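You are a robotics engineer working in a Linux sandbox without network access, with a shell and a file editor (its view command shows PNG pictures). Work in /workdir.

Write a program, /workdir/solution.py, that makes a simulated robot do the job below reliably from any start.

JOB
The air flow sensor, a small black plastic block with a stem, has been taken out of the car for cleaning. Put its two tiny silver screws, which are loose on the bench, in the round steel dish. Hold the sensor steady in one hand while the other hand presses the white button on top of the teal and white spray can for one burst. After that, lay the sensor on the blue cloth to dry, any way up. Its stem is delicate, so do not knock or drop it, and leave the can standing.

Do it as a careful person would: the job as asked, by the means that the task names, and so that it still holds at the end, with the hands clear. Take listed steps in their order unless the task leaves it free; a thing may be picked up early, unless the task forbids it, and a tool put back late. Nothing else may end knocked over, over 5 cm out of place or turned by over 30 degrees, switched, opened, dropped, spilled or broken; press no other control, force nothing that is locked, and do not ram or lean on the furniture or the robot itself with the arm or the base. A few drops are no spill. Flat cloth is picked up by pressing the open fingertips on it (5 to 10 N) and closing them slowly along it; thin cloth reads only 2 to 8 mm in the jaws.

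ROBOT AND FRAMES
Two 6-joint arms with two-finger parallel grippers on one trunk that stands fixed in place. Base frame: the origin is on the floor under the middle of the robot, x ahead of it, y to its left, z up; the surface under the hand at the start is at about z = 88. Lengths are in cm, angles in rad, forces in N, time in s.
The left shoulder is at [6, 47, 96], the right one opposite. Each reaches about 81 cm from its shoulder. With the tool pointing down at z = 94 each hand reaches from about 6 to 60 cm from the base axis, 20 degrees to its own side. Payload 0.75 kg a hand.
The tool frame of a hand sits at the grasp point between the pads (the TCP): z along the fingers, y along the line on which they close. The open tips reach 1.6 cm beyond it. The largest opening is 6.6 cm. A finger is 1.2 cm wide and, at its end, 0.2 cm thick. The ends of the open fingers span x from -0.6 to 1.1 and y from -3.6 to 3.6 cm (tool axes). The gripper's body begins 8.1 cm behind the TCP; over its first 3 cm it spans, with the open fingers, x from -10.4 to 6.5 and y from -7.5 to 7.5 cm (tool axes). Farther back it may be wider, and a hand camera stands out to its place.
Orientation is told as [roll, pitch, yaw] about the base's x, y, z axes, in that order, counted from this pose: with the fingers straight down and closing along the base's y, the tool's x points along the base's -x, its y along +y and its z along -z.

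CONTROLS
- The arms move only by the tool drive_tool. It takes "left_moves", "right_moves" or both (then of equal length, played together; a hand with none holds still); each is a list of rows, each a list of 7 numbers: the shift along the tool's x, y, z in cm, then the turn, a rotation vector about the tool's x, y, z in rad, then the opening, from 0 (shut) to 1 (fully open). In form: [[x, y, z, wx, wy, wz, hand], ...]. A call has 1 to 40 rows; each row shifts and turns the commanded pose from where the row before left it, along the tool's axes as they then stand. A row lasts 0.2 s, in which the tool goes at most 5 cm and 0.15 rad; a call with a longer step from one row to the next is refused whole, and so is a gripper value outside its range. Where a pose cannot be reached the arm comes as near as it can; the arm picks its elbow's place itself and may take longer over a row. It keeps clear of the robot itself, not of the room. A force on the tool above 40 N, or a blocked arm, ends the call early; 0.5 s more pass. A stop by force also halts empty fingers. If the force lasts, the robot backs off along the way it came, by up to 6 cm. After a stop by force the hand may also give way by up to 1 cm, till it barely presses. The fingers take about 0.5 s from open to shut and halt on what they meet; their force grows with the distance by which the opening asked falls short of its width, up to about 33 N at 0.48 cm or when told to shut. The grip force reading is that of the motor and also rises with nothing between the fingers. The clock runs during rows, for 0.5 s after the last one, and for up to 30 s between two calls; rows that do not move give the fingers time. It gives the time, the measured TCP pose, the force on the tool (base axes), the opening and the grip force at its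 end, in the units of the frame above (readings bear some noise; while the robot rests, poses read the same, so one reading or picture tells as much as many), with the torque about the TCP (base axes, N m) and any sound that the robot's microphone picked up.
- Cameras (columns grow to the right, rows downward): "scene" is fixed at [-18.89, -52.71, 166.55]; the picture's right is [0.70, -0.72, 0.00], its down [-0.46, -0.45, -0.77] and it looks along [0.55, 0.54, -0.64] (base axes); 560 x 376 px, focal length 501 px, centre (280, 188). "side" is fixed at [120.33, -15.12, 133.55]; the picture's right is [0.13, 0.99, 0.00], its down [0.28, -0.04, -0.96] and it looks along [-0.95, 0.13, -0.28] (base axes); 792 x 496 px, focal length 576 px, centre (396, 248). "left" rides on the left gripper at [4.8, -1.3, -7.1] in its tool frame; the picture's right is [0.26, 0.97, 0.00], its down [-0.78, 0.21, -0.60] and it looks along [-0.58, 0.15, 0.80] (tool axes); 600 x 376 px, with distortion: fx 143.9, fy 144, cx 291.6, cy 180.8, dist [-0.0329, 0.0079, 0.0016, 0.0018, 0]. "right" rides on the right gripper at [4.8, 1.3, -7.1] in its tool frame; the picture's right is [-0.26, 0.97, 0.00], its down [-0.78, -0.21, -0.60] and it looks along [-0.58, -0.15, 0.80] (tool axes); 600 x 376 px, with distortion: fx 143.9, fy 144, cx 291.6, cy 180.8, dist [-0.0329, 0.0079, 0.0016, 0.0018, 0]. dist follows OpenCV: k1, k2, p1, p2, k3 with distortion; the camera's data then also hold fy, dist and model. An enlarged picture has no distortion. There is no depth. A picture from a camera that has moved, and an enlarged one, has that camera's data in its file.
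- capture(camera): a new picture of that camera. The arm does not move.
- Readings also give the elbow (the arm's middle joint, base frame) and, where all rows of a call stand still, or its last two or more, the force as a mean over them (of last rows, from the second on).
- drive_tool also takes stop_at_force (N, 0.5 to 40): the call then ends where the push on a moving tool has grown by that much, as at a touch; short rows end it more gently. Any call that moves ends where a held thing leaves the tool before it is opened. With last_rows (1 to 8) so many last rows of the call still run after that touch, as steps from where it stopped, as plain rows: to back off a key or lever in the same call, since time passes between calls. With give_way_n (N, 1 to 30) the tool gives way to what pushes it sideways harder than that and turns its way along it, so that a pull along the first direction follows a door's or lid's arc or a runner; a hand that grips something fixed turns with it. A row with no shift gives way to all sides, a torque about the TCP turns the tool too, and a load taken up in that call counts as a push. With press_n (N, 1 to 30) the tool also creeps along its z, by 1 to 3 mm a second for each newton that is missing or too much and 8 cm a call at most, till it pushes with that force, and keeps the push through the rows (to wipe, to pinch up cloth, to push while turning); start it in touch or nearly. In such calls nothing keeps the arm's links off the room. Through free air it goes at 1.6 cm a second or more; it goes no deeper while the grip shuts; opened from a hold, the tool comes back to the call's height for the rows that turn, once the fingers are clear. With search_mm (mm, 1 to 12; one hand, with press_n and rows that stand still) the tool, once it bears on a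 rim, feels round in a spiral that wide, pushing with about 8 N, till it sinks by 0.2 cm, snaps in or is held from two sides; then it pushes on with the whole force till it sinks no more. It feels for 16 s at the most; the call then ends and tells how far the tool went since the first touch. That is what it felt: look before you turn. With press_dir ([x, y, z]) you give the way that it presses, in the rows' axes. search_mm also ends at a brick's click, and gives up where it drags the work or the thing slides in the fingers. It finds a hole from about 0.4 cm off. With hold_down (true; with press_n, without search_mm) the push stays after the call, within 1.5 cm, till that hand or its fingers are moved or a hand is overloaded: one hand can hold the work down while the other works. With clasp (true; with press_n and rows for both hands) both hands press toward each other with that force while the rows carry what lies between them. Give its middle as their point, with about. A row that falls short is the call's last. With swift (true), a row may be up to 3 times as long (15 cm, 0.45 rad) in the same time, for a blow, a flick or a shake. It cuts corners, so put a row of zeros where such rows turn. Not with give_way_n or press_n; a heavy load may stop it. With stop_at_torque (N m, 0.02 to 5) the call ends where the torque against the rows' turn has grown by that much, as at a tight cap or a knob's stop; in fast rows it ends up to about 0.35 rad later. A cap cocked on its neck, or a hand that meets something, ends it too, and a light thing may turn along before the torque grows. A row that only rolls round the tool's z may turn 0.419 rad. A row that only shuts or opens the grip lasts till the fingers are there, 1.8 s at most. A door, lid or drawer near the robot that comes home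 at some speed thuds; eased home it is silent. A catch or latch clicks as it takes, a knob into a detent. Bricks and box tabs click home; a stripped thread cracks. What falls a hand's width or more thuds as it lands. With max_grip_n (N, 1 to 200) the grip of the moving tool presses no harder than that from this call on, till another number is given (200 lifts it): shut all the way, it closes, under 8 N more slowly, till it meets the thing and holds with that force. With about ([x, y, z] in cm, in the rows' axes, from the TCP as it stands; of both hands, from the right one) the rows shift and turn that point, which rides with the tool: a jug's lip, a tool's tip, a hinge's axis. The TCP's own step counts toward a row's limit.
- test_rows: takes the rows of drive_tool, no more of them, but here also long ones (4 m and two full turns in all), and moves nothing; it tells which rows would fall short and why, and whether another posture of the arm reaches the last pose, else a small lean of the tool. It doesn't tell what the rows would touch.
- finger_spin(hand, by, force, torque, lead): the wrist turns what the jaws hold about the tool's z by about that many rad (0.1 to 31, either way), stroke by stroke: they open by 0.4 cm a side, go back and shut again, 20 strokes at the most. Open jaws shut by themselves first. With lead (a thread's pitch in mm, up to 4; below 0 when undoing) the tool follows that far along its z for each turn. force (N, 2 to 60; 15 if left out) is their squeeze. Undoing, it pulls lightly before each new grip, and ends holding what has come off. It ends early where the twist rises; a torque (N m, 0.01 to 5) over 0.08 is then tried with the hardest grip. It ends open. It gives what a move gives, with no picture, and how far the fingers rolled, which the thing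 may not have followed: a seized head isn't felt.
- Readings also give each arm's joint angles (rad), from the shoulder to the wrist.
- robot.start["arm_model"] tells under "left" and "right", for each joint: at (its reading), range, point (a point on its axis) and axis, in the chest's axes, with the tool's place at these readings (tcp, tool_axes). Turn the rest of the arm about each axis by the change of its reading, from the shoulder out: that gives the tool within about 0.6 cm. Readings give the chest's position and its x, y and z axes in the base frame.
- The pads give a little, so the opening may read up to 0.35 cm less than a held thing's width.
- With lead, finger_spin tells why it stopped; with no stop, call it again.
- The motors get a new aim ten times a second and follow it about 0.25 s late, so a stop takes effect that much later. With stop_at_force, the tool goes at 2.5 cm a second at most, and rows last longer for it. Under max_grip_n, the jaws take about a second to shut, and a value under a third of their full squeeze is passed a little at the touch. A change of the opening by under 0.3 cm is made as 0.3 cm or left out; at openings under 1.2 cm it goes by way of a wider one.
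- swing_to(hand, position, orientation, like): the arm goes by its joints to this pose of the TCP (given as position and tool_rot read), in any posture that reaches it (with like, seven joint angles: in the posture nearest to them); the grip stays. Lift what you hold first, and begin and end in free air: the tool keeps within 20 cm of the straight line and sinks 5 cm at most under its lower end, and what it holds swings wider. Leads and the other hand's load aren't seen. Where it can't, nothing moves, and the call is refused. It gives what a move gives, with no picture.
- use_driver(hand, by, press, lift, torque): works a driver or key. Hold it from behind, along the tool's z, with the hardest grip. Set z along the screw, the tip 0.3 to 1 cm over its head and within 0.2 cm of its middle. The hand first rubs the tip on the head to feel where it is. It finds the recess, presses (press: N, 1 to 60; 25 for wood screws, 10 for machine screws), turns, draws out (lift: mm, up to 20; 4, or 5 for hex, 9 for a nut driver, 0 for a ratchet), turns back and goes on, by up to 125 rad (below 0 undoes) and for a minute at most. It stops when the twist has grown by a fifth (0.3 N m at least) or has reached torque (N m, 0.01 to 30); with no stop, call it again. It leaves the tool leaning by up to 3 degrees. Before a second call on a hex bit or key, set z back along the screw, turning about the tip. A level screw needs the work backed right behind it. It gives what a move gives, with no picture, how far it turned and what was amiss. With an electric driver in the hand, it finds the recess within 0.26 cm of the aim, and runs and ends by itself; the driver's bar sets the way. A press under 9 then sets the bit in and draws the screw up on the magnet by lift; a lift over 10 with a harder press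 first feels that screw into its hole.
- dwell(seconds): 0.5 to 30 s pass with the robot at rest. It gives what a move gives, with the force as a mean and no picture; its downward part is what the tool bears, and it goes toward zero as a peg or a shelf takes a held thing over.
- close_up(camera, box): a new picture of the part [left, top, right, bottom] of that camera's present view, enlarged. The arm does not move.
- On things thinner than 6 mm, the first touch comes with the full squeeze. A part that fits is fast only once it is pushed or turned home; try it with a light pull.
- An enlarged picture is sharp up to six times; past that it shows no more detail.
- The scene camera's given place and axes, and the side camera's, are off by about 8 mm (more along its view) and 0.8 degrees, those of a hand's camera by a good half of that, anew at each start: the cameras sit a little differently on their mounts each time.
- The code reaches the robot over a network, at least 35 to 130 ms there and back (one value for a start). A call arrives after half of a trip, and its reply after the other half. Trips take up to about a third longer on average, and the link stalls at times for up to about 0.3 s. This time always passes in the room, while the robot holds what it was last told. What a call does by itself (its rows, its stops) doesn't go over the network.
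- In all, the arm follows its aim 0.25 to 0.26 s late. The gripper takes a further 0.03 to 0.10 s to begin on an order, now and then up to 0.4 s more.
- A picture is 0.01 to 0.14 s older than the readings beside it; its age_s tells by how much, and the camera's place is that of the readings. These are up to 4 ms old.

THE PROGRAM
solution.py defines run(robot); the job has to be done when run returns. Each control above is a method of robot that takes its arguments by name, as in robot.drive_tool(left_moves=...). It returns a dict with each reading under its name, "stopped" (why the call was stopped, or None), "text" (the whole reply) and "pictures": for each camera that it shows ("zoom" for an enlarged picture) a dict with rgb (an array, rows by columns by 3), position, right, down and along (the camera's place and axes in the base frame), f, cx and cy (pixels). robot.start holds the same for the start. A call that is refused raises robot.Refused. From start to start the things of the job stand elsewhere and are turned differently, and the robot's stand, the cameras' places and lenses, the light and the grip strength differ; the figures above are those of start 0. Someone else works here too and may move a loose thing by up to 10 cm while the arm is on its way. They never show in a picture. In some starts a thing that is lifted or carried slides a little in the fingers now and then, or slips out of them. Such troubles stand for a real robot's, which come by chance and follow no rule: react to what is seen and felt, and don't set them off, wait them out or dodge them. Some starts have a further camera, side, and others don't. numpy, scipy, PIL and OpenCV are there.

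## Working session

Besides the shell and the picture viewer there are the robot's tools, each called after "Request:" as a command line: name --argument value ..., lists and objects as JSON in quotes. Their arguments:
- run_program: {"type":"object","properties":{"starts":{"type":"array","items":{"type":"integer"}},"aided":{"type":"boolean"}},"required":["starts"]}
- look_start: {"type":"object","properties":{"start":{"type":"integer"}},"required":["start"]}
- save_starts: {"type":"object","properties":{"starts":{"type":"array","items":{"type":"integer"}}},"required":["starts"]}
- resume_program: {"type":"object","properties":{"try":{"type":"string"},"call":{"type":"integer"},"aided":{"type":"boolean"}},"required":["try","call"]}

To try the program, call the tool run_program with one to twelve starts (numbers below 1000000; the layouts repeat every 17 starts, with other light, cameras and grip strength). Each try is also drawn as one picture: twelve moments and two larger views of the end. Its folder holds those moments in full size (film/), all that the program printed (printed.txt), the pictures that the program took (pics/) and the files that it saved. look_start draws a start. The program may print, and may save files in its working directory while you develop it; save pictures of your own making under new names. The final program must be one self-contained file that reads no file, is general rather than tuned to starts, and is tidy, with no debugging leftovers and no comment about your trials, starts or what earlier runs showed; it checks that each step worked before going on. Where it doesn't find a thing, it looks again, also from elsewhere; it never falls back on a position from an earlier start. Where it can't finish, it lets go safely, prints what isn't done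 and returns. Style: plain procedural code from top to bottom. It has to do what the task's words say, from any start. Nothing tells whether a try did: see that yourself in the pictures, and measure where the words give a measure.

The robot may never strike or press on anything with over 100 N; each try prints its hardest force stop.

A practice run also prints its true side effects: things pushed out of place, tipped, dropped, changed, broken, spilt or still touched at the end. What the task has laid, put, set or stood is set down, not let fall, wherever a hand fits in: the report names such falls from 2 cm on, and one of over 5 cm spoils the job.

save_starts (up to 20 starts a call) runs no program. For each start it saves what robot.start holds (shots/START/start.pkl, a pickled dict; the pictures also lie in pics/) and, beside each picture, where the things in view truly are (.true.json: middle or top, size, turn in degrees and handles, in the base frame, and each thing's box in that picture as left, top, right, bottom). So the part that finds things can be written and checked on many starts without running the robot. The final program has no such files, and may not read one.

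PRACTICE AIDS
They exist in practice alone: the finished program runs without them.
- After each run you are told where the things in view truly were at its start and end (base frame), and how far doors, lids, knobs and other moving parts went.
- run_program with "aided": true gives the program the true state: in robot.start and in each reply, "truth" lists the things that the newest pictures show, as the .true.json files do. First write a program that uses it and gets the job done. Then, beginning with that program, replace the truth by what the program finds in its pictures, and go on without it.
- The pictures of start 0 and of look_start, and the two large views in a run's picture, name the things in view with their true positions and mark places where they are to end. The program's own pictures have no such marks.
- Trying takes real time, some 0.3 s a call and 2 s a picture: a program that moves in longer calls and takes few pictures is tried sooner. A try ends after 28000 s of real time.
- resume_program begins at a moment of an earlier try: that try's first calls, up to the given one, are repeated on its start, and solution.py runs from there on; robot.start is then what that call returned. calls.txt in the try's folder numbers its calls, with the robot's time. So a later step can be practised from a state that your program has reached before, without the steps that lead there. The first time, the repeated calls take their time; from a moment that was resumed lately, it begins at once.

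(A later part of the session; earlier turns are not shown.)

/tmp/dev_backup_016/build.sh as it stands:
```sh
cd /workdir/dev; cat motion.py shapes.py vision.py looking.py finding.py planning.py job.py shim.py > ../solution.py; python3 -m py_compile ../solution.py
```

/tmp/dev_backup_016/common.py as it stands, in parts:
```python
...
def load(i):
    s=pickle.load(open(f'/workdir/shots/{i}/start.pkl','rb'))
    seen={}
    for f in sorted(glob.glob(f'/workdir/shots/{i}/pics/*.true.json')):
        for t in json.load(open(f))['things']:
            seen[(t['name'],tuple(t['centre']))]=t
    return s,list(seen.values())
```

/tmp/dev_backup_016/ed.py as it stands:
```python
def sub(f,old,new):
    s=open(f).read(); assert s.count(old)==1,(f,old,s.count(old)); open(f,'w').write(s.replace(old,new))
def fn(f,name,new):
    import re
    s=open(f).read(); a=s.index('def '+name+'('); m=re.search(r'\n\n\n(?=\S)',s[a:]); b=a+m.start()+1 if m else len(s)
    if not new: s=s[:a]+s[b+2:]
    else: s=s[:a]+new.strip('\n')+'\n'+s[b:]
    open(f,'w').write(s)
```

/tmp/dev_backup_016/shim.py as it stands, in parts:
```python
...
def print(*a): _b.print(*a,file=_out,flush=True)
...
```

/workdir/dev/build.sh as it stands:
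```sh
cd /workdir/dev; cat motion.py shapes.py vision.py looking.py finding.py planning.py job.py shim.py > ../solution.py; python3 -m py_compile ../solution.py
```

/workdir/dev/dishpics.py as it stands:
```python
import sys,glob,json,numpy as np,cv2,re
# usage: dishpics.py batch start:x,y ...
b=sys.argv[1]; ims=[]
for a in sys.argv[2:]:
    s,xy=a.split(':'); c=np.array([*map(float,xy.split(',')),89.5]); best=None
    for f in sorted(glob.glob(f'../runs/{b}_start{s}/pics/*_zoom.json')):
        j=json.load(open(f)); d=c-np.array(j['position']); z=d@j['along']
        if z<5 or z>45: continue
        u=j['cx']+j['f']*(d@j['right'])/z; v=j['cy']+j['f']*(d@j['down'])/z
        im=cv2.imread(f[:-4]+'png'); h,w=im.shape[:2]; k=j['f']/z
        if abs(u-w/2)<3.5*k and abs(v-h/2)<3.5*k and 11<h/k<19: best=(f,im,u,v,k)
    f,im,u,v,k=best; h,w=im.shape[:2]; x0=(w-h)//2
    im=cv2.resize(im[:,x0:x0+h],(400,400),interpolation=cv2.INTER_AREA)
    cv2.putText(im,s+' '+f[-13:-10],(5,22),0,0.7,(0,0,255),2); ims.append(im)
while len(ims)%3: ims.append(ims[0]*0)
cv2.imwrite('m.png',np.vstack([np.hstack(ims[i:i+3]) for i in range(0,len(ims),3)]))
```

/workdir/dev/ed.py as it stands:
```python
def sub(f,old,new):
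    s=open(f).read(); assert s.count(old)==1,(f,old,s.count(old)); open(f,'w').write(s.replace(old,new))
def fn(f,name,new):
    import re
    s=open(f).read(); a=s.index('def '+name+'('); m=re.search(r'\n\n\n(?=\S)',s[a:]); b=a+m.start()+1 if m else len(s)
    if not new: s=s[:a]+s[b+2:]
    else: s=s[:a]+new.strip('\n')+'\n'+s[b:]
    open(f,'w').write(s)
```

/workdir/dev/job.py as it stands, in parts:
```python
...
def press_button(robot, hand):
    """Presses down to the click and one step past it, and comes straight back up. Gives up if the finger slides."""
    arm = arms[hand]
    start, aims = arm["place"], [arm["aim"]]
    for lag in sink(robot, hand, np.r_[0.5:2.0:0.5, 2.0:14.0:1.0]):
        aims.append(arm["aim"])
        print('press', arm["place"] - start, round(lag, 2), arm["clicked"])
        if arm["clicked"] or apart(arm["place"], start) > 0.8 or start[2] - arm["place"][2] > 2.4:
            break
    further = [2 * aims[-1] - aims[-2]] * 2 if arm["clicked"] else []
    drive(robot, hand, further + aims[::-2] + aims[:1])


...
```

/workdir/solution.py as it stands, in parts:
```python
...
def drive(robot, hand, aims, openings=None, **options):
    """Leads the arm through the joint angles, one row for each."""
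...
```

View /workdir/dev/m.png

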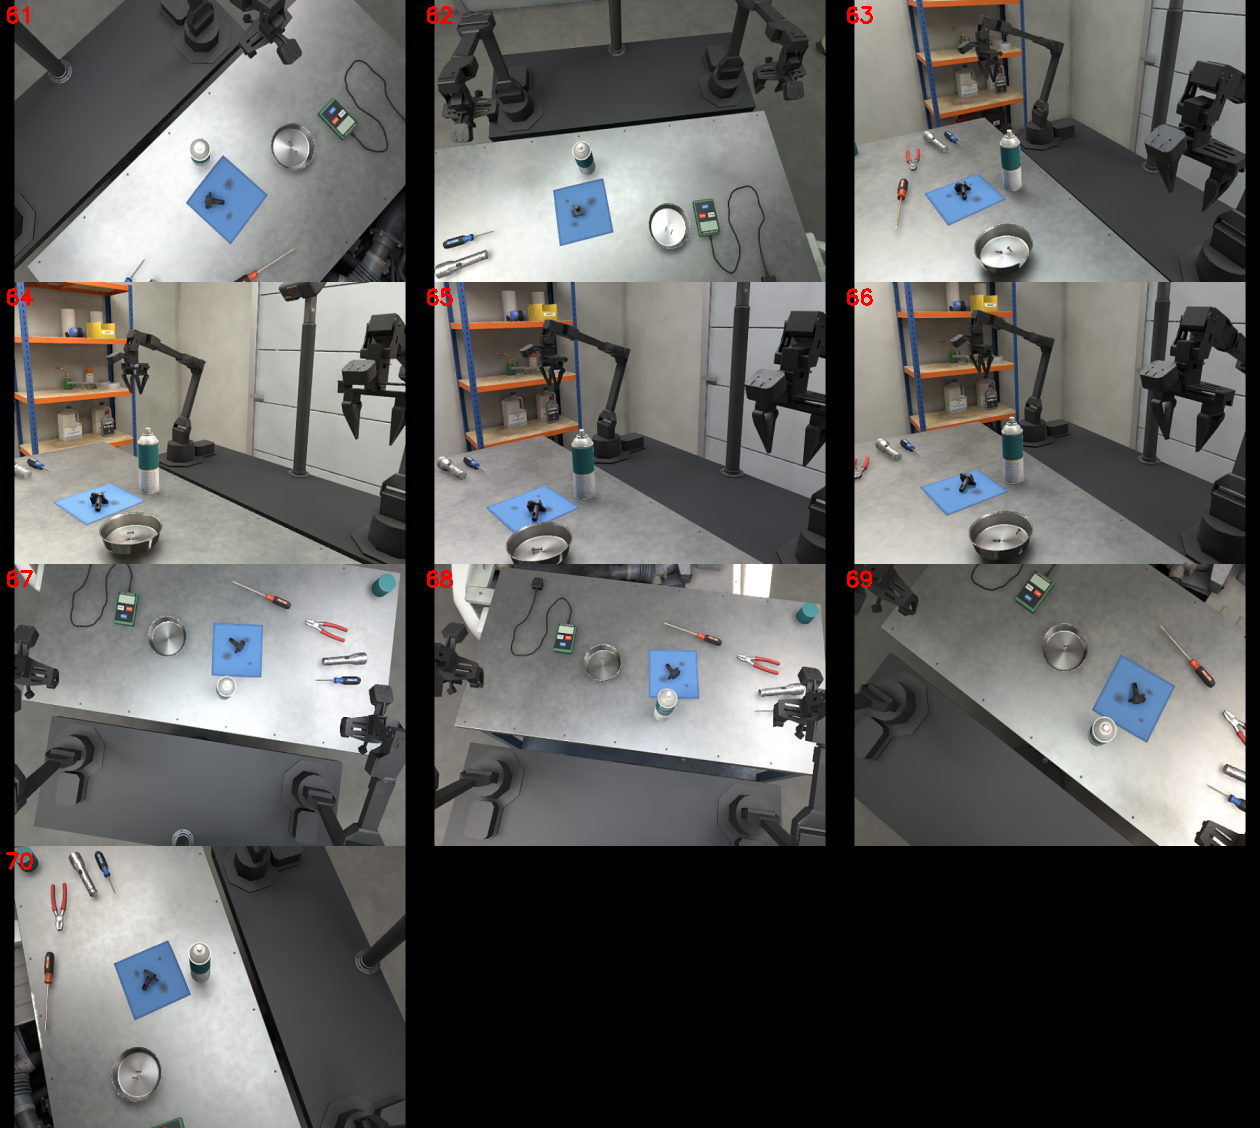

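View /workdir/dev/m2.png

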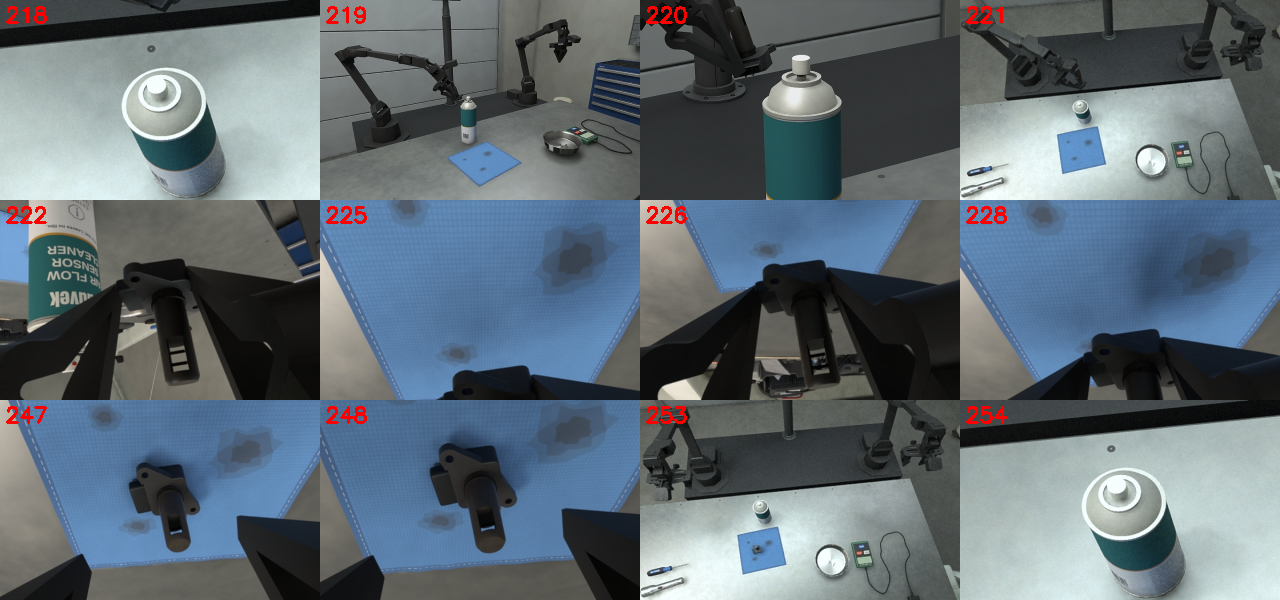

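Request:
run_program --starts '[71,72,73,74,75,76,77,90,107,112]'

```text
start 71: the program ran to its end; ended at 396 s after 207 calls; force stops 0; side effects: none; picture: runs/025_start71/film.png
truly, at the start (base frame, cm): cross-head screw middle [31.4, -8.8, 88.9], turned 77.0 degrees; steel parts dish middle [53.1, 15.9, 90.1], turned 108.0 degrees; cross-head screw middle [30.7, 9.1, 88.9], turned -122.0 degrees; air flow sensor middle [38.1, -25.6, 91.0], turned -86.0 degrees; spray button middle [37.0, -8.0, 107.3], slid to -0.0 (shut 0.0, open 0.3); shop cloth middle [53.0, -11.0, 88.1], its own corners [[42.1, -2.2, 88.1], [44.3, -21.9, 88.1], [64.0, -19.9, 88.3], [61.9, 0.0, 88.1]], 100% lying open; cross-head screwdriver middle [44.8, -51.8, 89.3], turned -82.0 degrees; torch middle [52.6, -53.0, 90.2], turned -78.0 degrees; data key middle [58.1, 35.0, 90.7], slid to -0.0 (shut 0.0, open 0.2); read key middle [61.1, 36.7, 90.7], slid to -0.0 (shut 0.0, open 0.2); erase key middle [61.1, 33.3, 90.7], slid to -0.0 (shut 0.0, open 0.2); fault code reader middle [62.3, 35.0, 89.1], turned -90.0 degrees; sensor cleaner can middle [37.0, -8.0, 97.1], turned -90.0 degrees; pliers middle [64.4, -45.0, 88.8], turned 80.0 degrees
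truly, at the end (base frame, cm): cross-head screw middle [52.2, 15.8, 89.7], turned 59.0 degrees; steel parts dish middle [53.1, 15.9, 90.1], turned 108.0 degrees; cross-head screw middle [53.5, 14.5, 89.7], turned -121.0 degrees; air flow sensor middle [52.4, -9.3, 89.4], turned -28.0 degrees; spray button middle [37.0, -8.0, 107.3], slid to -0.0 (shut 0.0, open 0.3); shop cloth middle [53.0, -11.0, 88.1], its own corners [[42.2, -2.1, 88.1], [44.2, -21.8, 88.1], [64.0, -19.9, 88.3], [62.0, 0.0, 88.1]], 100% lying open; cross-head screwdriver middle [44.8, -51.8, 89.3], turned -82.0 degrees; torch middle [52.6, -53.0, 90.2], turned -78.0 degrees; data key middle [58.1, 35.0, 90.7], slid to -0.0 (shut 0.0, open 0.2); read key middle [61.1, 36.7, 90.7], slid to -0.0 (shut 0.0, open 0.2); erase key middle [61.1, 33.3, 90.7], slid to -0.0 (shut 0.0, open 0.2); sensor cleaner can middle [37.0, -8.0, 97.1], turned -90.0 degrees; fault code reader middle [62.3, 35.0, 89.1], turned -90.0 degrees; pliers middle [64.4, -45.0, 88.8], turned 80.0 degrees
truly, parts that move: spray button slides from 0 (shut) to 3 (open) mm: -0 at the start, -0 to 2.1 on the way, -0 at the end; data key slides from 0 (shut) to 2 (open) mm: -0 at the start, -0 to -0 on the way, -0 at the end; read key slides from 0 (shut) to 2 (open) mm: -0 at the start, -0 to -0 on the way, -0 at the end; erase key slides from 0 (shut) to 2 (open) mm: -0 at the start, -0 to -0 on the way, -0 at the end
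The job is done.

start 72: the program ran to its end; ended at 350 s after 187 calls; force stops 0; side effects: none; picture: runs/025_start72/film.png
truly, at the start (base frame, cm): cross-head screw middle [25.1, -1.3, 88.9], turned 151.0 degrees; steel parts dish middle [61.3, 8.8, 90.1], turned -174.0 degrees; cross-head screw middle [35.9, 16.5, 88.9], turned -22.0 degrees; air flow sensor middle [31.5, -27.5, 91.0], turned 21.0 degrees; spray button middle [37.0, -13.0, 107.3], slid to -0.0 (shut 0.0, open 0.3); shop cloth middle [53.0, -16.0, 88.1], its own corners [[42.1, -7.2, 88.1], [44.3, -26.9, 88.1], [64.0, -24.9, 88.3], [61.9, -5.0, 88.1]], 100% lying open; sensor cleaner can middle [37.0, -13.0, 97.1], turned -90.0 degrees; cross-head screwdriver middle [54.2, -59.8, 89.3], turned -82.0 degrees; data key middle [58.1, 30.0, 90.7], slid to -0.0 (shut 0.0, open 0.2); read key middle [61.1, 31.7, 90.7], slid to -0.0 (shut 0.0, open 0.2); erase key middle [61.1, 28.3, 90.7], slid to -0.0 (shut 0.0, open 0.2); torch middle [62.0, -61.0, 90.2], turned -78.0 degrees; fault code reader middle [62.3, 30.0, 89.1], turned -90.0 degrees
truly, at the end (base frame, cm): cross-head screw middle [63.5, 9.8, 89.7], turned -135.0 degrees; steel parts dish middle [61.3, 8.8, 90.1], turned -174.0 degrees; cross-head screw middle [61.8, 7.8, 89.7], turned 32.0 degrees; air flow sensor middle [54.5, -19.5, 89.6], turned 175.0 degrees; spray button middle [37.0, -13.0, 107.3], slid to -0.0 (shut 0.0, open 0.3); shop cloth middle [53.0, -16.1, 88.1], its own corners [[42.1, -7.2, 88.1], [44.3, -27.0, 88.1], [64.0, -24.9, 88.3], [61.9, -5.1, 88.1]], 100% lying open; sensor cleaner can middle [37.0, -13.0, 97.1], turned -90.0 degrees; cross-head screwdriver middle [54.2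, -59.8, 89.3], turned -82.0 degrees; data key middle [58.1, 30.0, 90.7], slid to -0.0 (shut 0.0, open 0.2); read key middle [61.1, 31.7, 90.7], slid to -0.0 (shut 0.0, open 0.2); torch middle [62.0, -61.0, 90.2], turned -78.0 degrees; erase key middle [61.1, 28.3, 90.7], slid to -0.0 (shut 0.0, open 0.2)
truly, parts that move: spray button slides from 0 (shut) to 3 (open) mm: -0 at the start, -0 to 2 on the way, -0 at the end; data key slides from 0 (shut) to 2 (open) mm: -0 at the start, -0 to -0 on the way, -0 at the end; read key slides from 0 (shut) to 2 (open) mm: -0 at the start, -0 to -0 on the way, -0 at the end; erase key slides from 0 (shut) to 2 (open) mm: -0 at the start, -0 to -0 on the way, -0 at the end
The job is done.

start 73: the program ran to its end; ended at 445 s after 234 calls; force stops 0; side effects: none; picture: runs/025_start73/film.png
truly, at the start (base frame, cm): cross-head screw middle [31.1, -3.5, 88.9], turned -3.0 degrees; steel parts dish middle [61.3, -0.6, 90.1], turned 19.0 degrees; cross-head screw middle [39.9, -11.4, 88.9], turned 166.0 degrees; air flow sensor middle [43.3, -35.3, 91.0], turned 127.0 degrees; spray button middle [42.0, -18.0, 107.3], slid to -0.0 (shut 0.0, open 0.3); shop cloth middle [58.0, -21.0, 88.1], its own corners [[47.1, -12.2, 88.1], [49.3, -31.9, 88.1], [69.0, -29.9, 88.3], [66.9, -10.0, 88.1]], 100% lying open; sensor cleaner can middle [42.0, -18.0, 97.1], turned -90.0 degrees
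truly, at the end (base frame, cm): cross-head screw middle [61.5, 0.1, 89.7], turned 45.0 degrees; steel parts dish middle [61.3, -0.6, 90.1], turned 19.0 degrees; cross-head screw middle [60.4, -0.2, 89.7], turned -147.0 degrees; air flow sensor middle [56.1, -18.2, 89.6], turned -144.0 degrees; spray button middle [42.0, -18.0, 107.3], slid to -0.0 (shut 0.0, open 0.3); shop cloth middle [58.0, -21.0, 88.1], its own corners [[47.1, -12.1, 88.1], [49.2, -31.9, 88.1], [68.9, -29.9, 88.3], [66.9, -10.0, 88.1]], 100% lying open; sensor cleaner can middle [42.0, -18.0, 97.1], turned -90.0 degrees
truly, parts that move: spray button slides from 0 (shut) to 3 (open) mm: -0 at the start, -0 to 1.8 on the way, -0 at the end; data key slides from 0 (shut) to 2 (open) mm: -0 at the start, -0 to -0 on the way, -0 at the end; erase key slides from 0 (shut) to 2 (open) mm: -0 at the start, -0 to -0 on the way, -0 at the end; read key slides from 0 (shut) to 2 (open) mm: -0 at the start, -0 to -0 on the way, -0 at the end
The job is done.

start 74: the program ran to its end; ended at 381 s after 196 calls; force stops 0; side effects: none; picture: runs/025_start74/film.png
truly, at the start (base frame, cm): cross-head screw middle [35.5, -8.3, 88.9], turned 55.0 degrees; steel parts dish middle [54.5, 8.7, 90.1], turned 164.0 degrees; cross-head screw middle [32.1, 0.7, 88.9], turned -151.0 degrees; air flow sensor middle [46.9, -37.8, 91.0], turned -35.0 degrees; spray button middle [42.0, -13.0, 107.3], slid to -0.0 (shut 0.0, open 0.3); shop cloth middle [58.0, -16.0, 88.1], its own corners [[47.1, -7.2, 88.1], [49.3, -26.9, 88.1], [69.0, -24.9, 88.3], [66.9, -5.0, 88.1]], 100% lying open; cross-head screwdriver middle [53.1, -56.8, 89.3], turned -82.0 degrees; sensor cleaner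 can middle [42.0, -13.0, 97.1], turned -90.0 degrees; torch middle [60.9, -58.0, 90.2], turned -78.0 degrees; data key middle [63.1, 30.0, 90.7], slid to -0.0 (shut 0.0, open 0.2)
truly, at the end (base frame, cm): cross-head screw middle [57.1, 7.8, 89.7], turned 60.0 degrees; steel parts dish middle [54.5, 8.7, 90.1], turned 165.0 degrees; cross-head screw middle [53.6, 10.0, 89.7], turned -106.0 degrees; air flow sensor middle [54.6, -20.0, 89.6], turned 179.0 degrees; spray button middle [42.0, -13.0, 107.3], slid to -0.0 (shut 0.0, open 0.3); shop cloth middle [58.0, -16.0, 88.1], its own corners [[47.1, -7.2, 88.1], [49.3, -26.9, 88.1], [69.0, -24.8, 88.3], [66.9, -5.0, 88.1]], 100% lying open; cross-head screwdriver middle [53.1, -56.8, 89.3], turned -82.0 degrees; sensor cleaner can middle [42.0, -13.0, 97.1], turned -90.0 degrees; torch middle [60.9, -58.0, 90.2], turned -78.0 degrees
truly, parts that move: spray button slides from 0 (shut) to 3 (open) mm: -0 at the start, -0 to 2.2 on the way, -0 at the end; data key slides from 0 (shut) to 2 (open) mm: -0 at the start, -0 to -0 on the way, -0 at the end; erase key slides from 0 (shut) to 2 (open) mm: -0 at the start, -0 to -0 on the way, -0 at the end; read key slides from 0 (shut) to 2 (open) mm: -0 at the start, -0 to -0 on the way, -0 at the end
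The job is done.

start 75: the program ran to its end; ended at 345 s after 212 calls; force stops 0; side effects: none; picture: runs/025_start75/film.png
truly, at the start (base frame, cm): cross-head screw middle [34.8, -3.0, 88.9], turned 84.0 degrees; steel parts dish middle [51.7, 7.8, 90.1], turned -120.0 degrees; cross-head screw middle [29.7, 0.5, 88.9], turned 131.0 degrees; air flow sensor middle [33.9, -37.9, 91.0], turned 50.0 degrees; spray button middle [37.0, -13.0, 107.3], slid to -0.0 (shut 0.0, open 0.3); shop cloth middle [53.0, -16.0, 88.1], its own corners [[42.1, -7.2, 88.1], [44.3, -26.9, 88.1], [64.0, -24.9, 88.3], [61.9, -5.0, 88.1]], 100% lying open; cross-head screwdriver middle [43.3, -56.8, 89.3], turned -82.0 degrees; torch middle [51.1, -58.0, 90.2], turned -78.0 degrees; sensor cleaner can middle [37.0, -13.0, 97.1], turned -90.0 degrees; data key middle [58.1, 30.0, 90.7], slid to -0.0 (shut 0.0, open 0.2); pliers middle [62.9, -50.0, 88.8], turned 80.0 degrees; fault code reader middle [62.3, 30.0, 89.1], turned -90.0 degrees
truly, at the end (base frame, cm): cross-head screw middle [50.8, 8.8, 89.7], turned 62.0 degrees; steel parts dish middle [51.7, 7.8, 90.1], turned -120.0 degrees; cross-head screw middle [53.2, 7.6, 89.7], turned -162.0 degrees; air flow sensor middle [54.0, -17.3, 89.6], turned 175.0 degrees; spray button middle [37.0, -13.0, 107.3], slid to -0.0 (shut 0.0, open 0.3); shop cloth middle [53.0, -16.2, 88.1], its own corners [[42.1, -7.3, 88.1], [44.3, -27.1, 88.1], [64.0, -25.1, 88.3], [61.9, -5.3, 88.1]], 100% lying open; cross-head screwdriver middle [43.3, -56.8, 89.3], turned -82.0 degrees; torch middle [51.1, -58.0, 90.2], turned -78.0 degrees; sensor cleaner can middle [37.0, -13.0, 97.1], turned -90.0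 degrees; data key middle [58.1, 30.0, 90.7], slid to -0.0 (shut 0.0, open 0.2); pliers middle [62.9, -50.0, 88.8], turned 80.0 degrees
truly, parts that move: spray button slides from 0 (shut) to 3 (open) mm: -0 at the start, -0 to 2.2 on the way, -0 at the end; data key slides from 0 (shut) to 2 (open) mm: -0 at the start, -0 to -0 on the way, -0 at the end; read key slides from 0 (shut) to 2 (open) mm: -0 at the start, -0 to -0 on the way, -0 at the end; erase key slides from 0 (shut) to 2 (open) mm: -0 at the start, -0 to -0 on the way, -0 at the end
The job is done.

start 76: the program ran to its end; ended at 341 s after 182 calls; force stops 0; side effects: none; picture: runs/025_start76/film.png
truly, at the start (base frame, cm): cross-head screw middle [50.0, -4.0, 88.9], turned -78.0 degrees; steel parts dish middle [66.7, 12.9, 90.1], turned -140.0 degrees; cross-head screw middle [37.2, 13.6, 88.9], turned -173.0 degrees; air flow sensor middle [54.7, -38.1, 91.0], turned 18.0 degrees; spray button middle [37.0, -13.0, 107.3], slid to -0.0 (shut 0.0, open 0.3); shop cloth middle [53.0, -16.0, 88.1], its own corners [[42.1, -7.2, 88.1], [44.3, -26.9, 88.1], [64.0, -24.9, 88.3], [61.9, -5.0, 88.1]], 100% lying open; sensor cleaner can middle [37.0, -13.0, 97.1], turned -90.0 degrees; data key middle [58.1, 30.0, 90.7], slid to -0.0 (shut 0.0, open 0.2); read key middle [61.1, 31.7, 90.7], slid to -0.0 (shut 0.0, open 0.2); cross-head screwdriver middle [60.8, -56.8, 89.3], turned -82.0 degrees; erase key middle [61.1, 28.3, 90.7], slid to -0.0 (shut 0.0, open 0.2); fault code reader middle [62.3, 30.0, 89.1], turned -90.0 degrees
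truly, at the end (base frame, cm): cross-head screw middle [67.0, 13.2, 89.7], turned -109.0 degrees; steel parts dish middle [66.7, 12.9, 90.1], turned -140.0 degrees; cross-head screw middle [66.7, 11.7, 89.7], turned -132.0 degrees; air flow sensor middle [51.9, -18.7, 89.6], turned 177.0 degrees; spray button middle [37.0, -13.0, 107.3], slid to -0.0 (shut 0.0, open 0.3); shop cloth middle [53.0, -16.0, 88.1], its own corners [[42.1, -7.2, 88.1], [44.3, -26.9, 88.1], [64.0, -24.9, 88.3], [61.9, -5.1, 88.1]], 100% lying open; sensor cleaner can middle [37.0, -13.0, 97.1], turned -90.0 degrees; data key middle [58.1, 30.0, 90.7], slid to -0.0 (shut 0.0, open 0.2); read key middle [61.1, 31.7, 90.7], slid to -0.0 (shut 0.0, open 0.2); cross-head screwdriver middle [60.8, -56.8, 89.3], turned -82.0 degrees; erase key middle [61.1, 28.3, 90.7], slid to -0.0 (shut 0.0, open 0.2)
truly, parts that move: spray button slides from 0 (shut) to 3 (open) mm: -0 at the start, -0 to 2.2 on the way, -0 at the end; data key slides from 0 (shut) to 2 (open) mm: -0 at the start, -0 to -0 on the way, -0 at the end; read key slides from 0 (shut) to 2 (open) mm: -0 at the start, -0 to -0 on the way, -0 at the end; erase key slides from 0 (shut) to 2 (open) mm: -0 at the start, -0 to -0 on the way, -0 at the end
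The job is done.

start 77: the program ran to its end; ended at 381 s after 221 calls; force stops 0; side effects: none; picture: runs/025_start77/film.png
truly, at the start (base frame, cm): cross-head screw middle [33.1, -1.1, 88.9], turned 6.0 degrees; steel parts dish middle [53.4, 4.7, 90.1], turned 171.0 degrees; cross-head screw middle [37.4, -8.0, 88.9], turned -96.0 degrees; air flow sensor middle [39.9, -45.2, 91.0], turned 134.0 degrees; spray button middle [37.0, -18.0, 107.3], slid to -0.0 (shut 0.0, open 0.3); shop cloth middle [53.0, -21.0, 88.1], its own corners [[42.1, -12.2, 88.1], [44.3, -31.9, 88.1], [64.0, -29.9, 88.3], [61.9, -10.0, 88.1]], 100% lying open; sensor cleaner can middle [37.0, -18.0, 97.1], turned -90.0 degrees; cross-head screwdriver middle [50.5, -61.8, 89.3], turned -82.0 degrees; torch middle [58.3, -63.0, 90.2], turned -78.0 degrees; data key middle [58.1, 25.0, 90.7], slid to -0.0 (shut 0.0, open 0.2); read key middle [61.1, 26.7, 90.7], slid to -0.0 (shut 0.0, open 0.2)
truly, at the end (base frame, cm): cross-head screw middle [54.2, 4.4, 89.7], turned 33.0 degrees; steel parts dish middle [53.4, 4.7, 90.1], turned 171.0 degrees; cross-head screw middle [55.7, 2.5, 90.3], turned -81.0 degrees; air flow sensor middle [51.7, -18.2, 89.4], turned -35.0 degrees; spray button middle [37.0, -18.0, 107.3], slid to -0.0 (shut 0.0, open 0.3); shop cloth middle [53.0, -21.0, 88.1], its own corners [[42.1, -12.1, 88.1], [44.2, -31.9, 88.1], [64.0, -29.8, 88.3], [61.9, -10.0, 88.1]], 100% lying open; sensor cleaner can middle [37.0, -18.0, 97.1], turned -90.0 degrees; cross-head screwdriver middle [50.5, -61.8, 89.3], turned -82.0 degrees; torch middle [58.3, -63.0, 90.2], turned -78.0 degrees; data key middle [58.1, 25.0, 90.7], slid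 to -0.0 (shut 0.0, open 0.2)
truly, parts that move: spray button slides from 0 (shut) to 3 (open) mm: -0 at the start, -0 to 2.4 on the way, -0 at the end; data key slides from 0 (shut) to 2 (open) mm: -0 at the start, -0 to -0 on the way, -0 at the end; read key slides from 0 (shut) to 2 (open) mm: -0 at the start, -0 to -0 on the way, -0 at the end; erase key slides from 0 (shut) to 2 (open) mm: -0 at the start, -0 to -0 on the way, -0 at the end
Setback: the sensor is not where it was seen.
The job is done.

start 90: the program ran to its end; ended at 339 s after 203 calls; force stops 0; side effects: none; picture: runs/025_start90/film.png
truly, at the start (base frame, cm): cross-head screw middle [31.1, -3.5, 88.9], turned -3.0 degrees; steel parts dish middle [61.3, -0.6, 90.1], turned 19.0 degrees; cross-head screw middle [39.9, -11.4, 88.9], turned 166.0 degrees; air flow sensor middle [43.3, -35.3, 91.0], turned 127.0 degrees; spray button middle [42.0, -18.0, 107.3], slid to -0.0 (shut 0.0, open 0.3); shop cloth middle [58.0, -21.0, 88.1], its own corners [[47.1, -12.2, 88.1], [49.3, -31.9, 88.1], [69.0, -29.9, 88.3], [66.9, -10.0, 88.1]], 100% lying open; sensor cleaner can middle [42.0, -18.0, 97.1], turned -90.0 degrees
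truly, at the end (base frame, cm): cross-head screw middle [61.7, 0.0, 89.7], turned 37.0 degrees; steel parts dish middle [61.3, -0.6, 90.1], turned 19.0 degrees; cross-head screw middle [60.5, -1.3, 89.7], turned -157.0 degrees; air flow sensor middle [57.9, -22.0, 89.5], turned 174.0 degrees; spray button middle [42.0, -18.0, 107.3], slid to -0.0 (shut 0.0, open 0.3); shop cloth middle [58.0, -21.0, 88.1], its own corners [[47.1, -12.2, 88.1], [49.3, -31.9, 88.1], [69.0, -29.8, 88.3], [66.9, -10.0, 88.1]], 100% lying open; sensor cleaner can middle [42.0, -18.0, 97.1], turned -90.0 degrees
truly, parts that move: spray button slides from 0 (shut) to 3 (open) mm: -0 at the start, -0 to 2.3 on the way, -0 at the end; erase key slides from 0 (shut) to 2 (open) mm: -0 at the start, -0 to -0 on the way, -0 at the end; data key slides from 0 (shut) to 2 (open) mm: -0 at the start, -0 to -0 on the way, -0 at the end; read key slides from 0 (shut) to 2 (open) mm: -0 at the start, -0 to -0 on the way, -0 at the end
The job is done.

start 107: the program ran to its end; ended at 326 s after 197 calls; force stops 0; side effects: none; picture: runs/025_start107/film.png
truly, at the start (base frame, cm): cross-head screw middle [31.1, -3.5, 88.9], turned -3.0 degrees; steel parts dish middle [61.3, -0.6, 90.1], turned 19.0 degrees; cross-head screw middle [39.9, -11.4, 88.9], turned 166.0 degrees; air flow sensor middle [43.3, -35.3, 91.0], turned 127.0 degrees; spray button middle [42.0, -18.0, 107.3], slid to -0.0 (shut 0.0, open 0.3); shop cloth middle [58.0, -21.0, 88.1], its own corners [[47.1, -12.2, 88.1], [49.3, -31.9, 88.1], [69.0, -29.9, 88.3], [66.9, -10.0, 88.1]], 100% lying open; sensor cleaner can middle [42.0, -18.0, 97.1], turned -90.0 degrees
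truly, at the end (base frame, cm): cross-head screw middle [61.5, -0.2, 89.7], turned 38.0 degrees; steel parts dish middle [61.3, -0.6, 90.1], turned 19.0 degrees; cross-head screw middle [59.9, 2.2, 89.7], turned 176.0 degrees; air flow sensor middle [57.3, -20.6, 89.6], turned -161.0 degrees; spray button middle [42.0, -18.0, 107.3], slid to -0.0 (shut 0.0, open 0.3); shop cloth middle [58.1, -21.0, 88.1], its own corners [[47.2, -12.2, 88.1], [49.3, -31.9, 88.1], [69.0, -29.8, 88.3], [66.9, -10.0, 88.1]], 100% lying open; sensor cleaner can middle [42.0, -18.0, 97.1], turned -90.0 degrees
truly, parts that move: spray button slides from 0 (shut) to 3 (open) mm: -0 at the start, -0 to 2.1 on the way, -0 at the end; data key slides from 0 (shut) to 2 (open) mm: -0 at the start, -0 to -0 on the way, -0 at the end; read key slides from 0 (shut) to 2 (open) mm: -0 at the start, -0 to -0 on the way, -0 at the end; erase key slides from 0 (shut) to 2 (open) mm: -0 at the start, -0 to -0 on the way, -0 at the end
The job is done.

start 112: the program ran to its end; ended at 391 s after 198 calls; force stops 0; side effects: none; picture: runs/025_start112/film.png
truly, at the start (base frame, cm): steel parts dish middle [56.7, 41.3, 90.1], turned -119.0 degrees; air flow sensor middle [28.9, -8.5, 91.0], turned -42.0 degrees; spray button middle [37.0, 17.0, 107.3], slid to -0.0 (shut 0.0, open 0.3); shop cloth middle [53.0, 14.0, 88.1], its own corners [[42.1, 22.8, 88.1], [44.3, 3.1, 88.1], [64.0, 5.1, 88.3], [61.9, 25.0, 88.1]], 100% lying open; sensor cleaner can middle [37.0, 17.0, 97.1], turned -90.0 degrees; cross-head screwdriver middle [48.6, -26.8, 89.3], turned -82.0 degrees; torch middle [56.4, -28.0, 90.2], turned -78.0 degrees
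truly, at the end (base frame, cm): steel parts dish middle [56.7, 41.3, 90.1], turned -119.0 degrees; air flow sensor middle [52.6, 12.0, 89.5], turned 29.0 degrees; spray button middle [37.0, 17.0, 107.3], slid to -0.0 (shut 0.0, open 0.3); shop cloth middle [53.0, 14.0, 88.1], its own corners [[42.1, 22.8, 88.1], [44.3, 3.1, 88.1], [64.0, 5.1, 88.3], [61.9, 25.0, 88.1]], 100% lying open; sensor cleaner can middle [37.0, 17.0, 97.1], turned -90.0 degrees; cross-head screwdriver middle [48.6, -26.8, 89.3], turned -82.0 degrees; torch middle [56.4, -28.0, 90.2], turned -78.0 degrees
truly, parts that move: spray button slides from 0 (shut) to 3 (open) mm: -0 at the start, -0 to 1.9 on the way, -0 at the end; erase key slides from 0 (shut) to 2 (open) mm: -0 at the start, -0 to -0 on the way, -0 at the end; data key slides from 0 (shut) to 2 (open) mm: -0 at the start, -0 to -0 on the way, -0 at the end; read key slides from 0 (shut) to 2 (open) mm: -0 at the start, -0 to -0 on the way, -0 at the end
The job is done.
```

```bash
cd /workdir/dev && python3 dishpics.py 025 112:56.7,41.3 77:53.4,4.7 73:61.3,-0.6 && python3 - <<'EOF'
import pickle,glob,numpy as np
for d in sorted(glob.glob('../runs/02[0123]_start*')):
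    try: L=pickle.load(open(d+'/log.pkl','rb'))['log']
    except Exception as e: continue
    P=[e for e in L if 'press_button' in e['stack']]
    if not P: continue
    def sl(e):
        for t in e.get('truth',[]):
            if t['name']=='spray button': 
                return {k:v for k,v in t.items() if k not in('name','box','centre','size')}
    s=[]
    for e in P[-4:]:
        b=next((t for t in e.get('truth',[]) if t['name']=='spray button'),None)
        s.append((round(e['time_s']-P[-1]['time_s'],1), e['text'].count('click')))
    print(d[8:],len(P),s,[l for e in P for l in e['text'].split('\n') if 'heard' in l][:3])
print(sl(P[-2]))
EOF
```

```text
020_start35 6 [(-3.7, 0), (-2.8, 0), (-1.8, 1), (0.0, 0)] ['heard: click']
020_start37 7 [(-4.0, 0), (-3.0, 0), (-2.0, 1), (0.0, 0)] ['heard: click']
020_start38 6 [(-3.7, 0), (-2.7, 0), (-1.7, 1), (0.0, 0)] ['heard: click']
020_start45 9 [(-4.1, 0), (-3.1, 0), (-2.2, 1), (0.0, 0)] ['heard: click']
021_start36 9 [(-4.1, 0), (-3.2, 0), (-2.2, 1), (0.0, 0)] ['heard: click']
022_start39 8 [(-3.9, 0), (-2.9, 0), (-2.0, 1), (0.0, 0)] ['heard: click']
022_start46 8 [(-3.9, 0), (-2.9, 0), (-2.0, 1), (0.0, 0)] ['heard: click']
022_start47 8 [(-4.1, 0), (-3.0, 0), (-2.0, 1), (0.0, 0)] ['heard: click']
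022_start48 9 [(-4.1, 0), (-3.1, 0), (-2.2, 1), (0.0, 0)] ['heard: click']
022_start49 9 [(-4.3, 0), (-3.3, 0), (-2.2, 1), (0.0, 0)] ['heard: click']
022_start50 9 [(-4.2, 0), (-3.2, 0), (-2.2, 1), (0.0, 0)] ['heard: click']
022_start51 8 [(-4.1, 0), (-3.1, 0), (-2.0, 1), (0.0, 0)] ['heard: click']
022_start52 8 [(-3.9, 0), (-2.9, 0), (-1.9, 1), (0.0, 0)] ['heard: click']
022_start53 5 [(-3.8, 0), (-2.8, 0), (-1.8, 1), (0.0, 0)] ['heard: click']
022_start54 5 [(-3.7, 0), (-2.8, 0), (-1.8, 1), (0.0, 0)] ['heard: click']
023_start55 10 [(-4.1, 0), (-3.1, 0), (-2.1, 1), (0.0, 0)] ['heard: click']
023_start57 6 [(-3.9, 0), (-2.9, 0), (-1.9, 1), (0.0, 0)] ['heard: click']
023_start60 10 [(-4.3, 0), (-3.2, 0), (-2.2, 1), (0.0, 0)] ['heard: click']
{'handles': [[37.0, -18.0, 107.8]], 'moves': 'slides', 'axis': [0.0, 0.0, -1.0], 'now': 0.2, 'shut_open': [0.0, 0.3]}
```

View /workdir/dev/m.png

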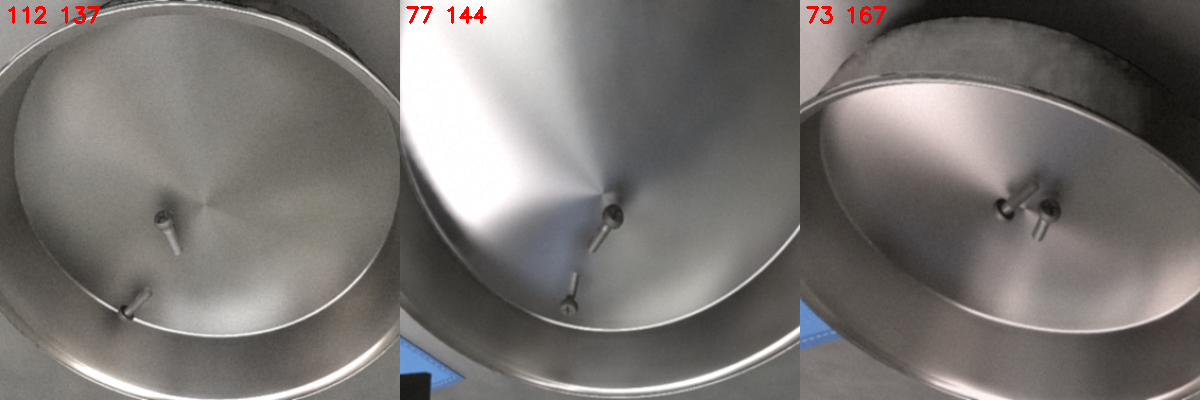

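```bash
cd /workdir/dev && python3 - <<'EOF'
import pickle,glob,numpy as np
np.set_printoptions(precision=1,suppress=True,linewidth=200)
for d in sorted(glob.glob('../runs/02[0123]_start*')):
    try: L=pickle.load(open(d+'/log.pkl','rb'))['log']
    except Exception as e: continue
    idx=[i for i,e in enumerate(L) if 'press_button' in e['stack']]
    if not idx: continue
    P=[L[i] for i in idx]; e0=L[idx[0]-1]
    h=[k for k in P[0]['call'][1] if k.endswith('_moves')][0][:-6]
    def T(e,n): return next((t for t in e.get('truth',[]) if t['name']==n),{})
    depth=np.r_[0.5:2.0:0.5, 2.0:14.0:1.0][len(P)-2]
    F=[np.array(e[h+'_wrist_force']) for e in P[-4:-1]]
    print(d[8:],h,'depth',depth,'Fz',np.array([f[2] for f in F]),'Fxy',F[-1][:2],'F0',np.array(e0[h+'_wrist_force']),'tcp',np.array(P[-2][h+'_position'])-e0[h+'_position'],
      'btn',np.array(T(P[-2],'spray button').get('centre',[0,0,0]))-T(e0,'spray button').get('centre',[0,0,0]),[T(e,'spray button').get('now') for e in P[-5:-1]])
EOF
```

```text
020_start35 left depth 3.0 Fz [14.3 16.5 16.9] Fxy [  8.8 -18. ] F0 [ 4.6 -7.7  2.1] tcp [ 0.  -0.1 -0.9] btn [ 0.   0.  -0.2] [-0.0, 0.09, 0.12, 0.19]
020_start37 left depth 4.0 Fz [16.3 18.8 20.2] Fxy [  7.7 -14.4] F0 [-1.3  5.2 -1.8] tcp [ 0.  -0.2 -1. ] btn [ 0.   0.  -0.2] [-0.0, 0.09, 0.13, 0.19]
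020_start38 left depth 3.0 Fz [13.1 14.5 16.7] Fxy [  8.9 -17.7] F0 [  6.1 -13.    3.9] tcp [ 0.1 -0.1 -1. ] btn [ 0.   0.  -0.2] [-0.0, 0.08, 0.14, 0.21]
020_start45 left depth 6.0 Fz [11.7 10.5 17.8] Fxy [  7.4 -14.7] F0 [-4.3  6.7 -3.8] tcp [ 0.2  0.3 -1.8] btn [ 0.   0.  -0.2] [-0.0, 0.08, 0.16, 0.25]
021_start36 left depth 6.0 Fz [21.  22.  24.8] Fxy [  6.6 -13.7] F0 [-0.3 -0.2  1.2] tcp [ 0. -0. -1.] btn [ 0.   0.  -0.2] [0.1, 0.14, 0.17, 0.22]
022_start39 left depth 5.0 Fz [10.1  6.1 13.7] Fxy [  7.7 -18.4] F0 [-4.   7.1 -3.9] tcp [-0.1  0.2 -1.3] btn [ 0.   0.  -0.2] [-0.0, 0.02, 0.1, 0.19]
022_start46 left depth 5.0 Fz [10.  12.4 17.7] Fxy [  6.9 -16.4] F0 [-2.6  5.7 -3.6] tcp [-0.1  0.2 -1.2] btn [ 0.   0.  -0.2] [-0.0, 0.01, 0.12, 0.21]
022_start47 left depth 5.0 Fz [10.  12.3 15.4] Fxy [ 11.7 -16.9] F0 [-1.8  2.9 -0.1] tcp [-0.1  0.2 -1.2] btn [ 0.   0.  -0.2] [-0.0, 0.04, 0.12, 0.2]
022_start48 left depth 6.0 Fz [20.8 22.1 25.2] Fxy [  7.9 -15.8] F0 [-2.4  4.8 -2.1] tcp [-0.1  0.  -1. ] btn [ 0.   0.  -0.2] [0.09, 0.13, 0.14, 0.2]
022_start49 left depth 6.0 Fz [20.  20.7 23.3] Fxy [  7.3 -13.3] F0 [  6.4 -10.7   4.1] tcp [ 0.1 -0.  -1.3] btn [ 0.   0.  -0.2] [0.08, 0.11, 0.15, 0.2]
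022_start50 left depth 6.0 Fz [19.3 22.9 24.1] Fxy [  8.3 -11.2] F0 [  5.4 -11.6   3.4] tcp [ 0.1  0.  -1. ] btn [ 0.   0.  -0.2] [0.09, 0.12, 0.17, 0.23]
022_start51 left depth 5.0 Fz [17.2 18.4 21.3] Fxy [  5.8 -13.7] F0 [ 1.6 -3.8 -1.3] tcp [ 0.3  0.  -1.2] btn [ 0.   0.  -0.2] [0.07, 0.12, 0.16, 0.19]
022_start52 left depth 5.0 Fz [18.6 20.1 21.7] Fxy [  7.7 -15.7] F0 [-1.8  3.6 -1. ] tcp [-0.  -0.1 -1. ] btn [ 0.   0.  -0.2] [0.09, 0.14, 0.17, 0.22]
022_start53 left depth 2.0 Fz [ 8.9 11.8 15.4] Fxy [  8.1 -16. ] F0 [ 4.5 -8.8  3.7] tcp [ 0.1 -0.1 -1.2] btn [ 0.   0.  -0.2] [-0.0, -0.0, 0.07, 0.21]
022_start54 left depth 2.0 Fz [10.3 13.8 15.8] Fxy [  7.6 -15. ] F0 [ 5.5 -7.5  3.5] tcp [-0.  -0.2 -1.2] btn [ 0.   0.  -0.2] [-0.0, -0.0, 0.15, 0.22]
023_start55 left depth 7.0 Fz [20.3 21.4 24.5] Fxy [  8.4 -17.2] F0 [-5.8  9.7 -8.5] tcp [ 0.1 -0.2 -1.1] btn [ 0.   0.  -0.2] [0.1, 0.13, 0.18, 0.23]
023_start57 left depth 3.0 Fz [13.1 14.2 17.4] Fxy [  9.9 -16.8] F0 [ 5.7 -7.5  4.3] tcp [ 0.  -0.2 -1.1] btn [ 0.   0.  -0.2] [-0.0, 0.03, 0.14, 0.2]
023_start60 left depth 7.0 Fz [21.3 22.6 23.7] Fxy [  9.  -19.9] F0 [-1.5  4.6 -0.9] tcp [ 0.1  0.1 -1.2] btn [ 0.   0.  -0.2] [0.1, 0.13, 0.15, 0.2]
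```

```bash
cd /workdir/dev && cp ../solution.py final_v1.py && python3 - <<'EOF'
from ed import *
sub('job.py','''"""Presses down to the click and one step past it, and comes straight back up. Gives up if the finger slides."""''','''"""Presses down to the click and firmly past it, and comes straight back up. Gives up if the finger slides."""''')
sub('job.py','''    further = [2 * aims[-1] - aims[-2]] * 2 if arm["clicked"] else []
''','''    further = [aims[-1] + steps * (aims[-1] - aims[-2]) for steps in (1, 2, 2)] + aims[-1:] if arm["clicked"] else []
''')
sub('job.py','''    drive(robot, hand, further + aims[::-2] + aims[:1])''','''    drive(robot, hand, further + aims[-3::-2] + aims[:1])''')
EOF
sed -n '/^def press_button/,/^def spray/p' job.py
```

```text
def press_button(robot, hand):
    """Presses down to the click and firmly past it, and comes straight back up. Gives up if the finger slides."""
    arm = arms[hand]
    start, aims = arm["place"], [arm["aim"]]
    for lag in sink(robot, hand, np.r_[0.5:2.0:0.5, 2.0:14.0:1.0]):
        aims.append(arm["aim"])
        print('press', arm["place"] - start, round(lag, 2), arm["clicked"])
        if arm["clicked"] or apart(arm["place"], start) > 0.8 or start[2] - arm["place"][2] > 2.4:
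            break
    further = [aims[-1] + steps * (aims[-1] - aims[-2]) for steps in (1, 2, 2)] + aims[-1:] if arm["clicked"] else []
    drive(robot, hand, further + aims[-3::-2] + aims[:1])


def spray(robot):
```

```bash
cd /workdir/dev && python3 - <<'EOF'
from ed import *
sub('job.py','''for steps in (1, 2, 2)] + aims[-1:] if''','''for steps in (1, 2, 2)] if''')
sub('job.py','''further + aims[-3::-2] + aims[:1])''','''further + aims[::-2] + aims[:1])''')
EOF
sh build.sh
```

```text
(no output)
```

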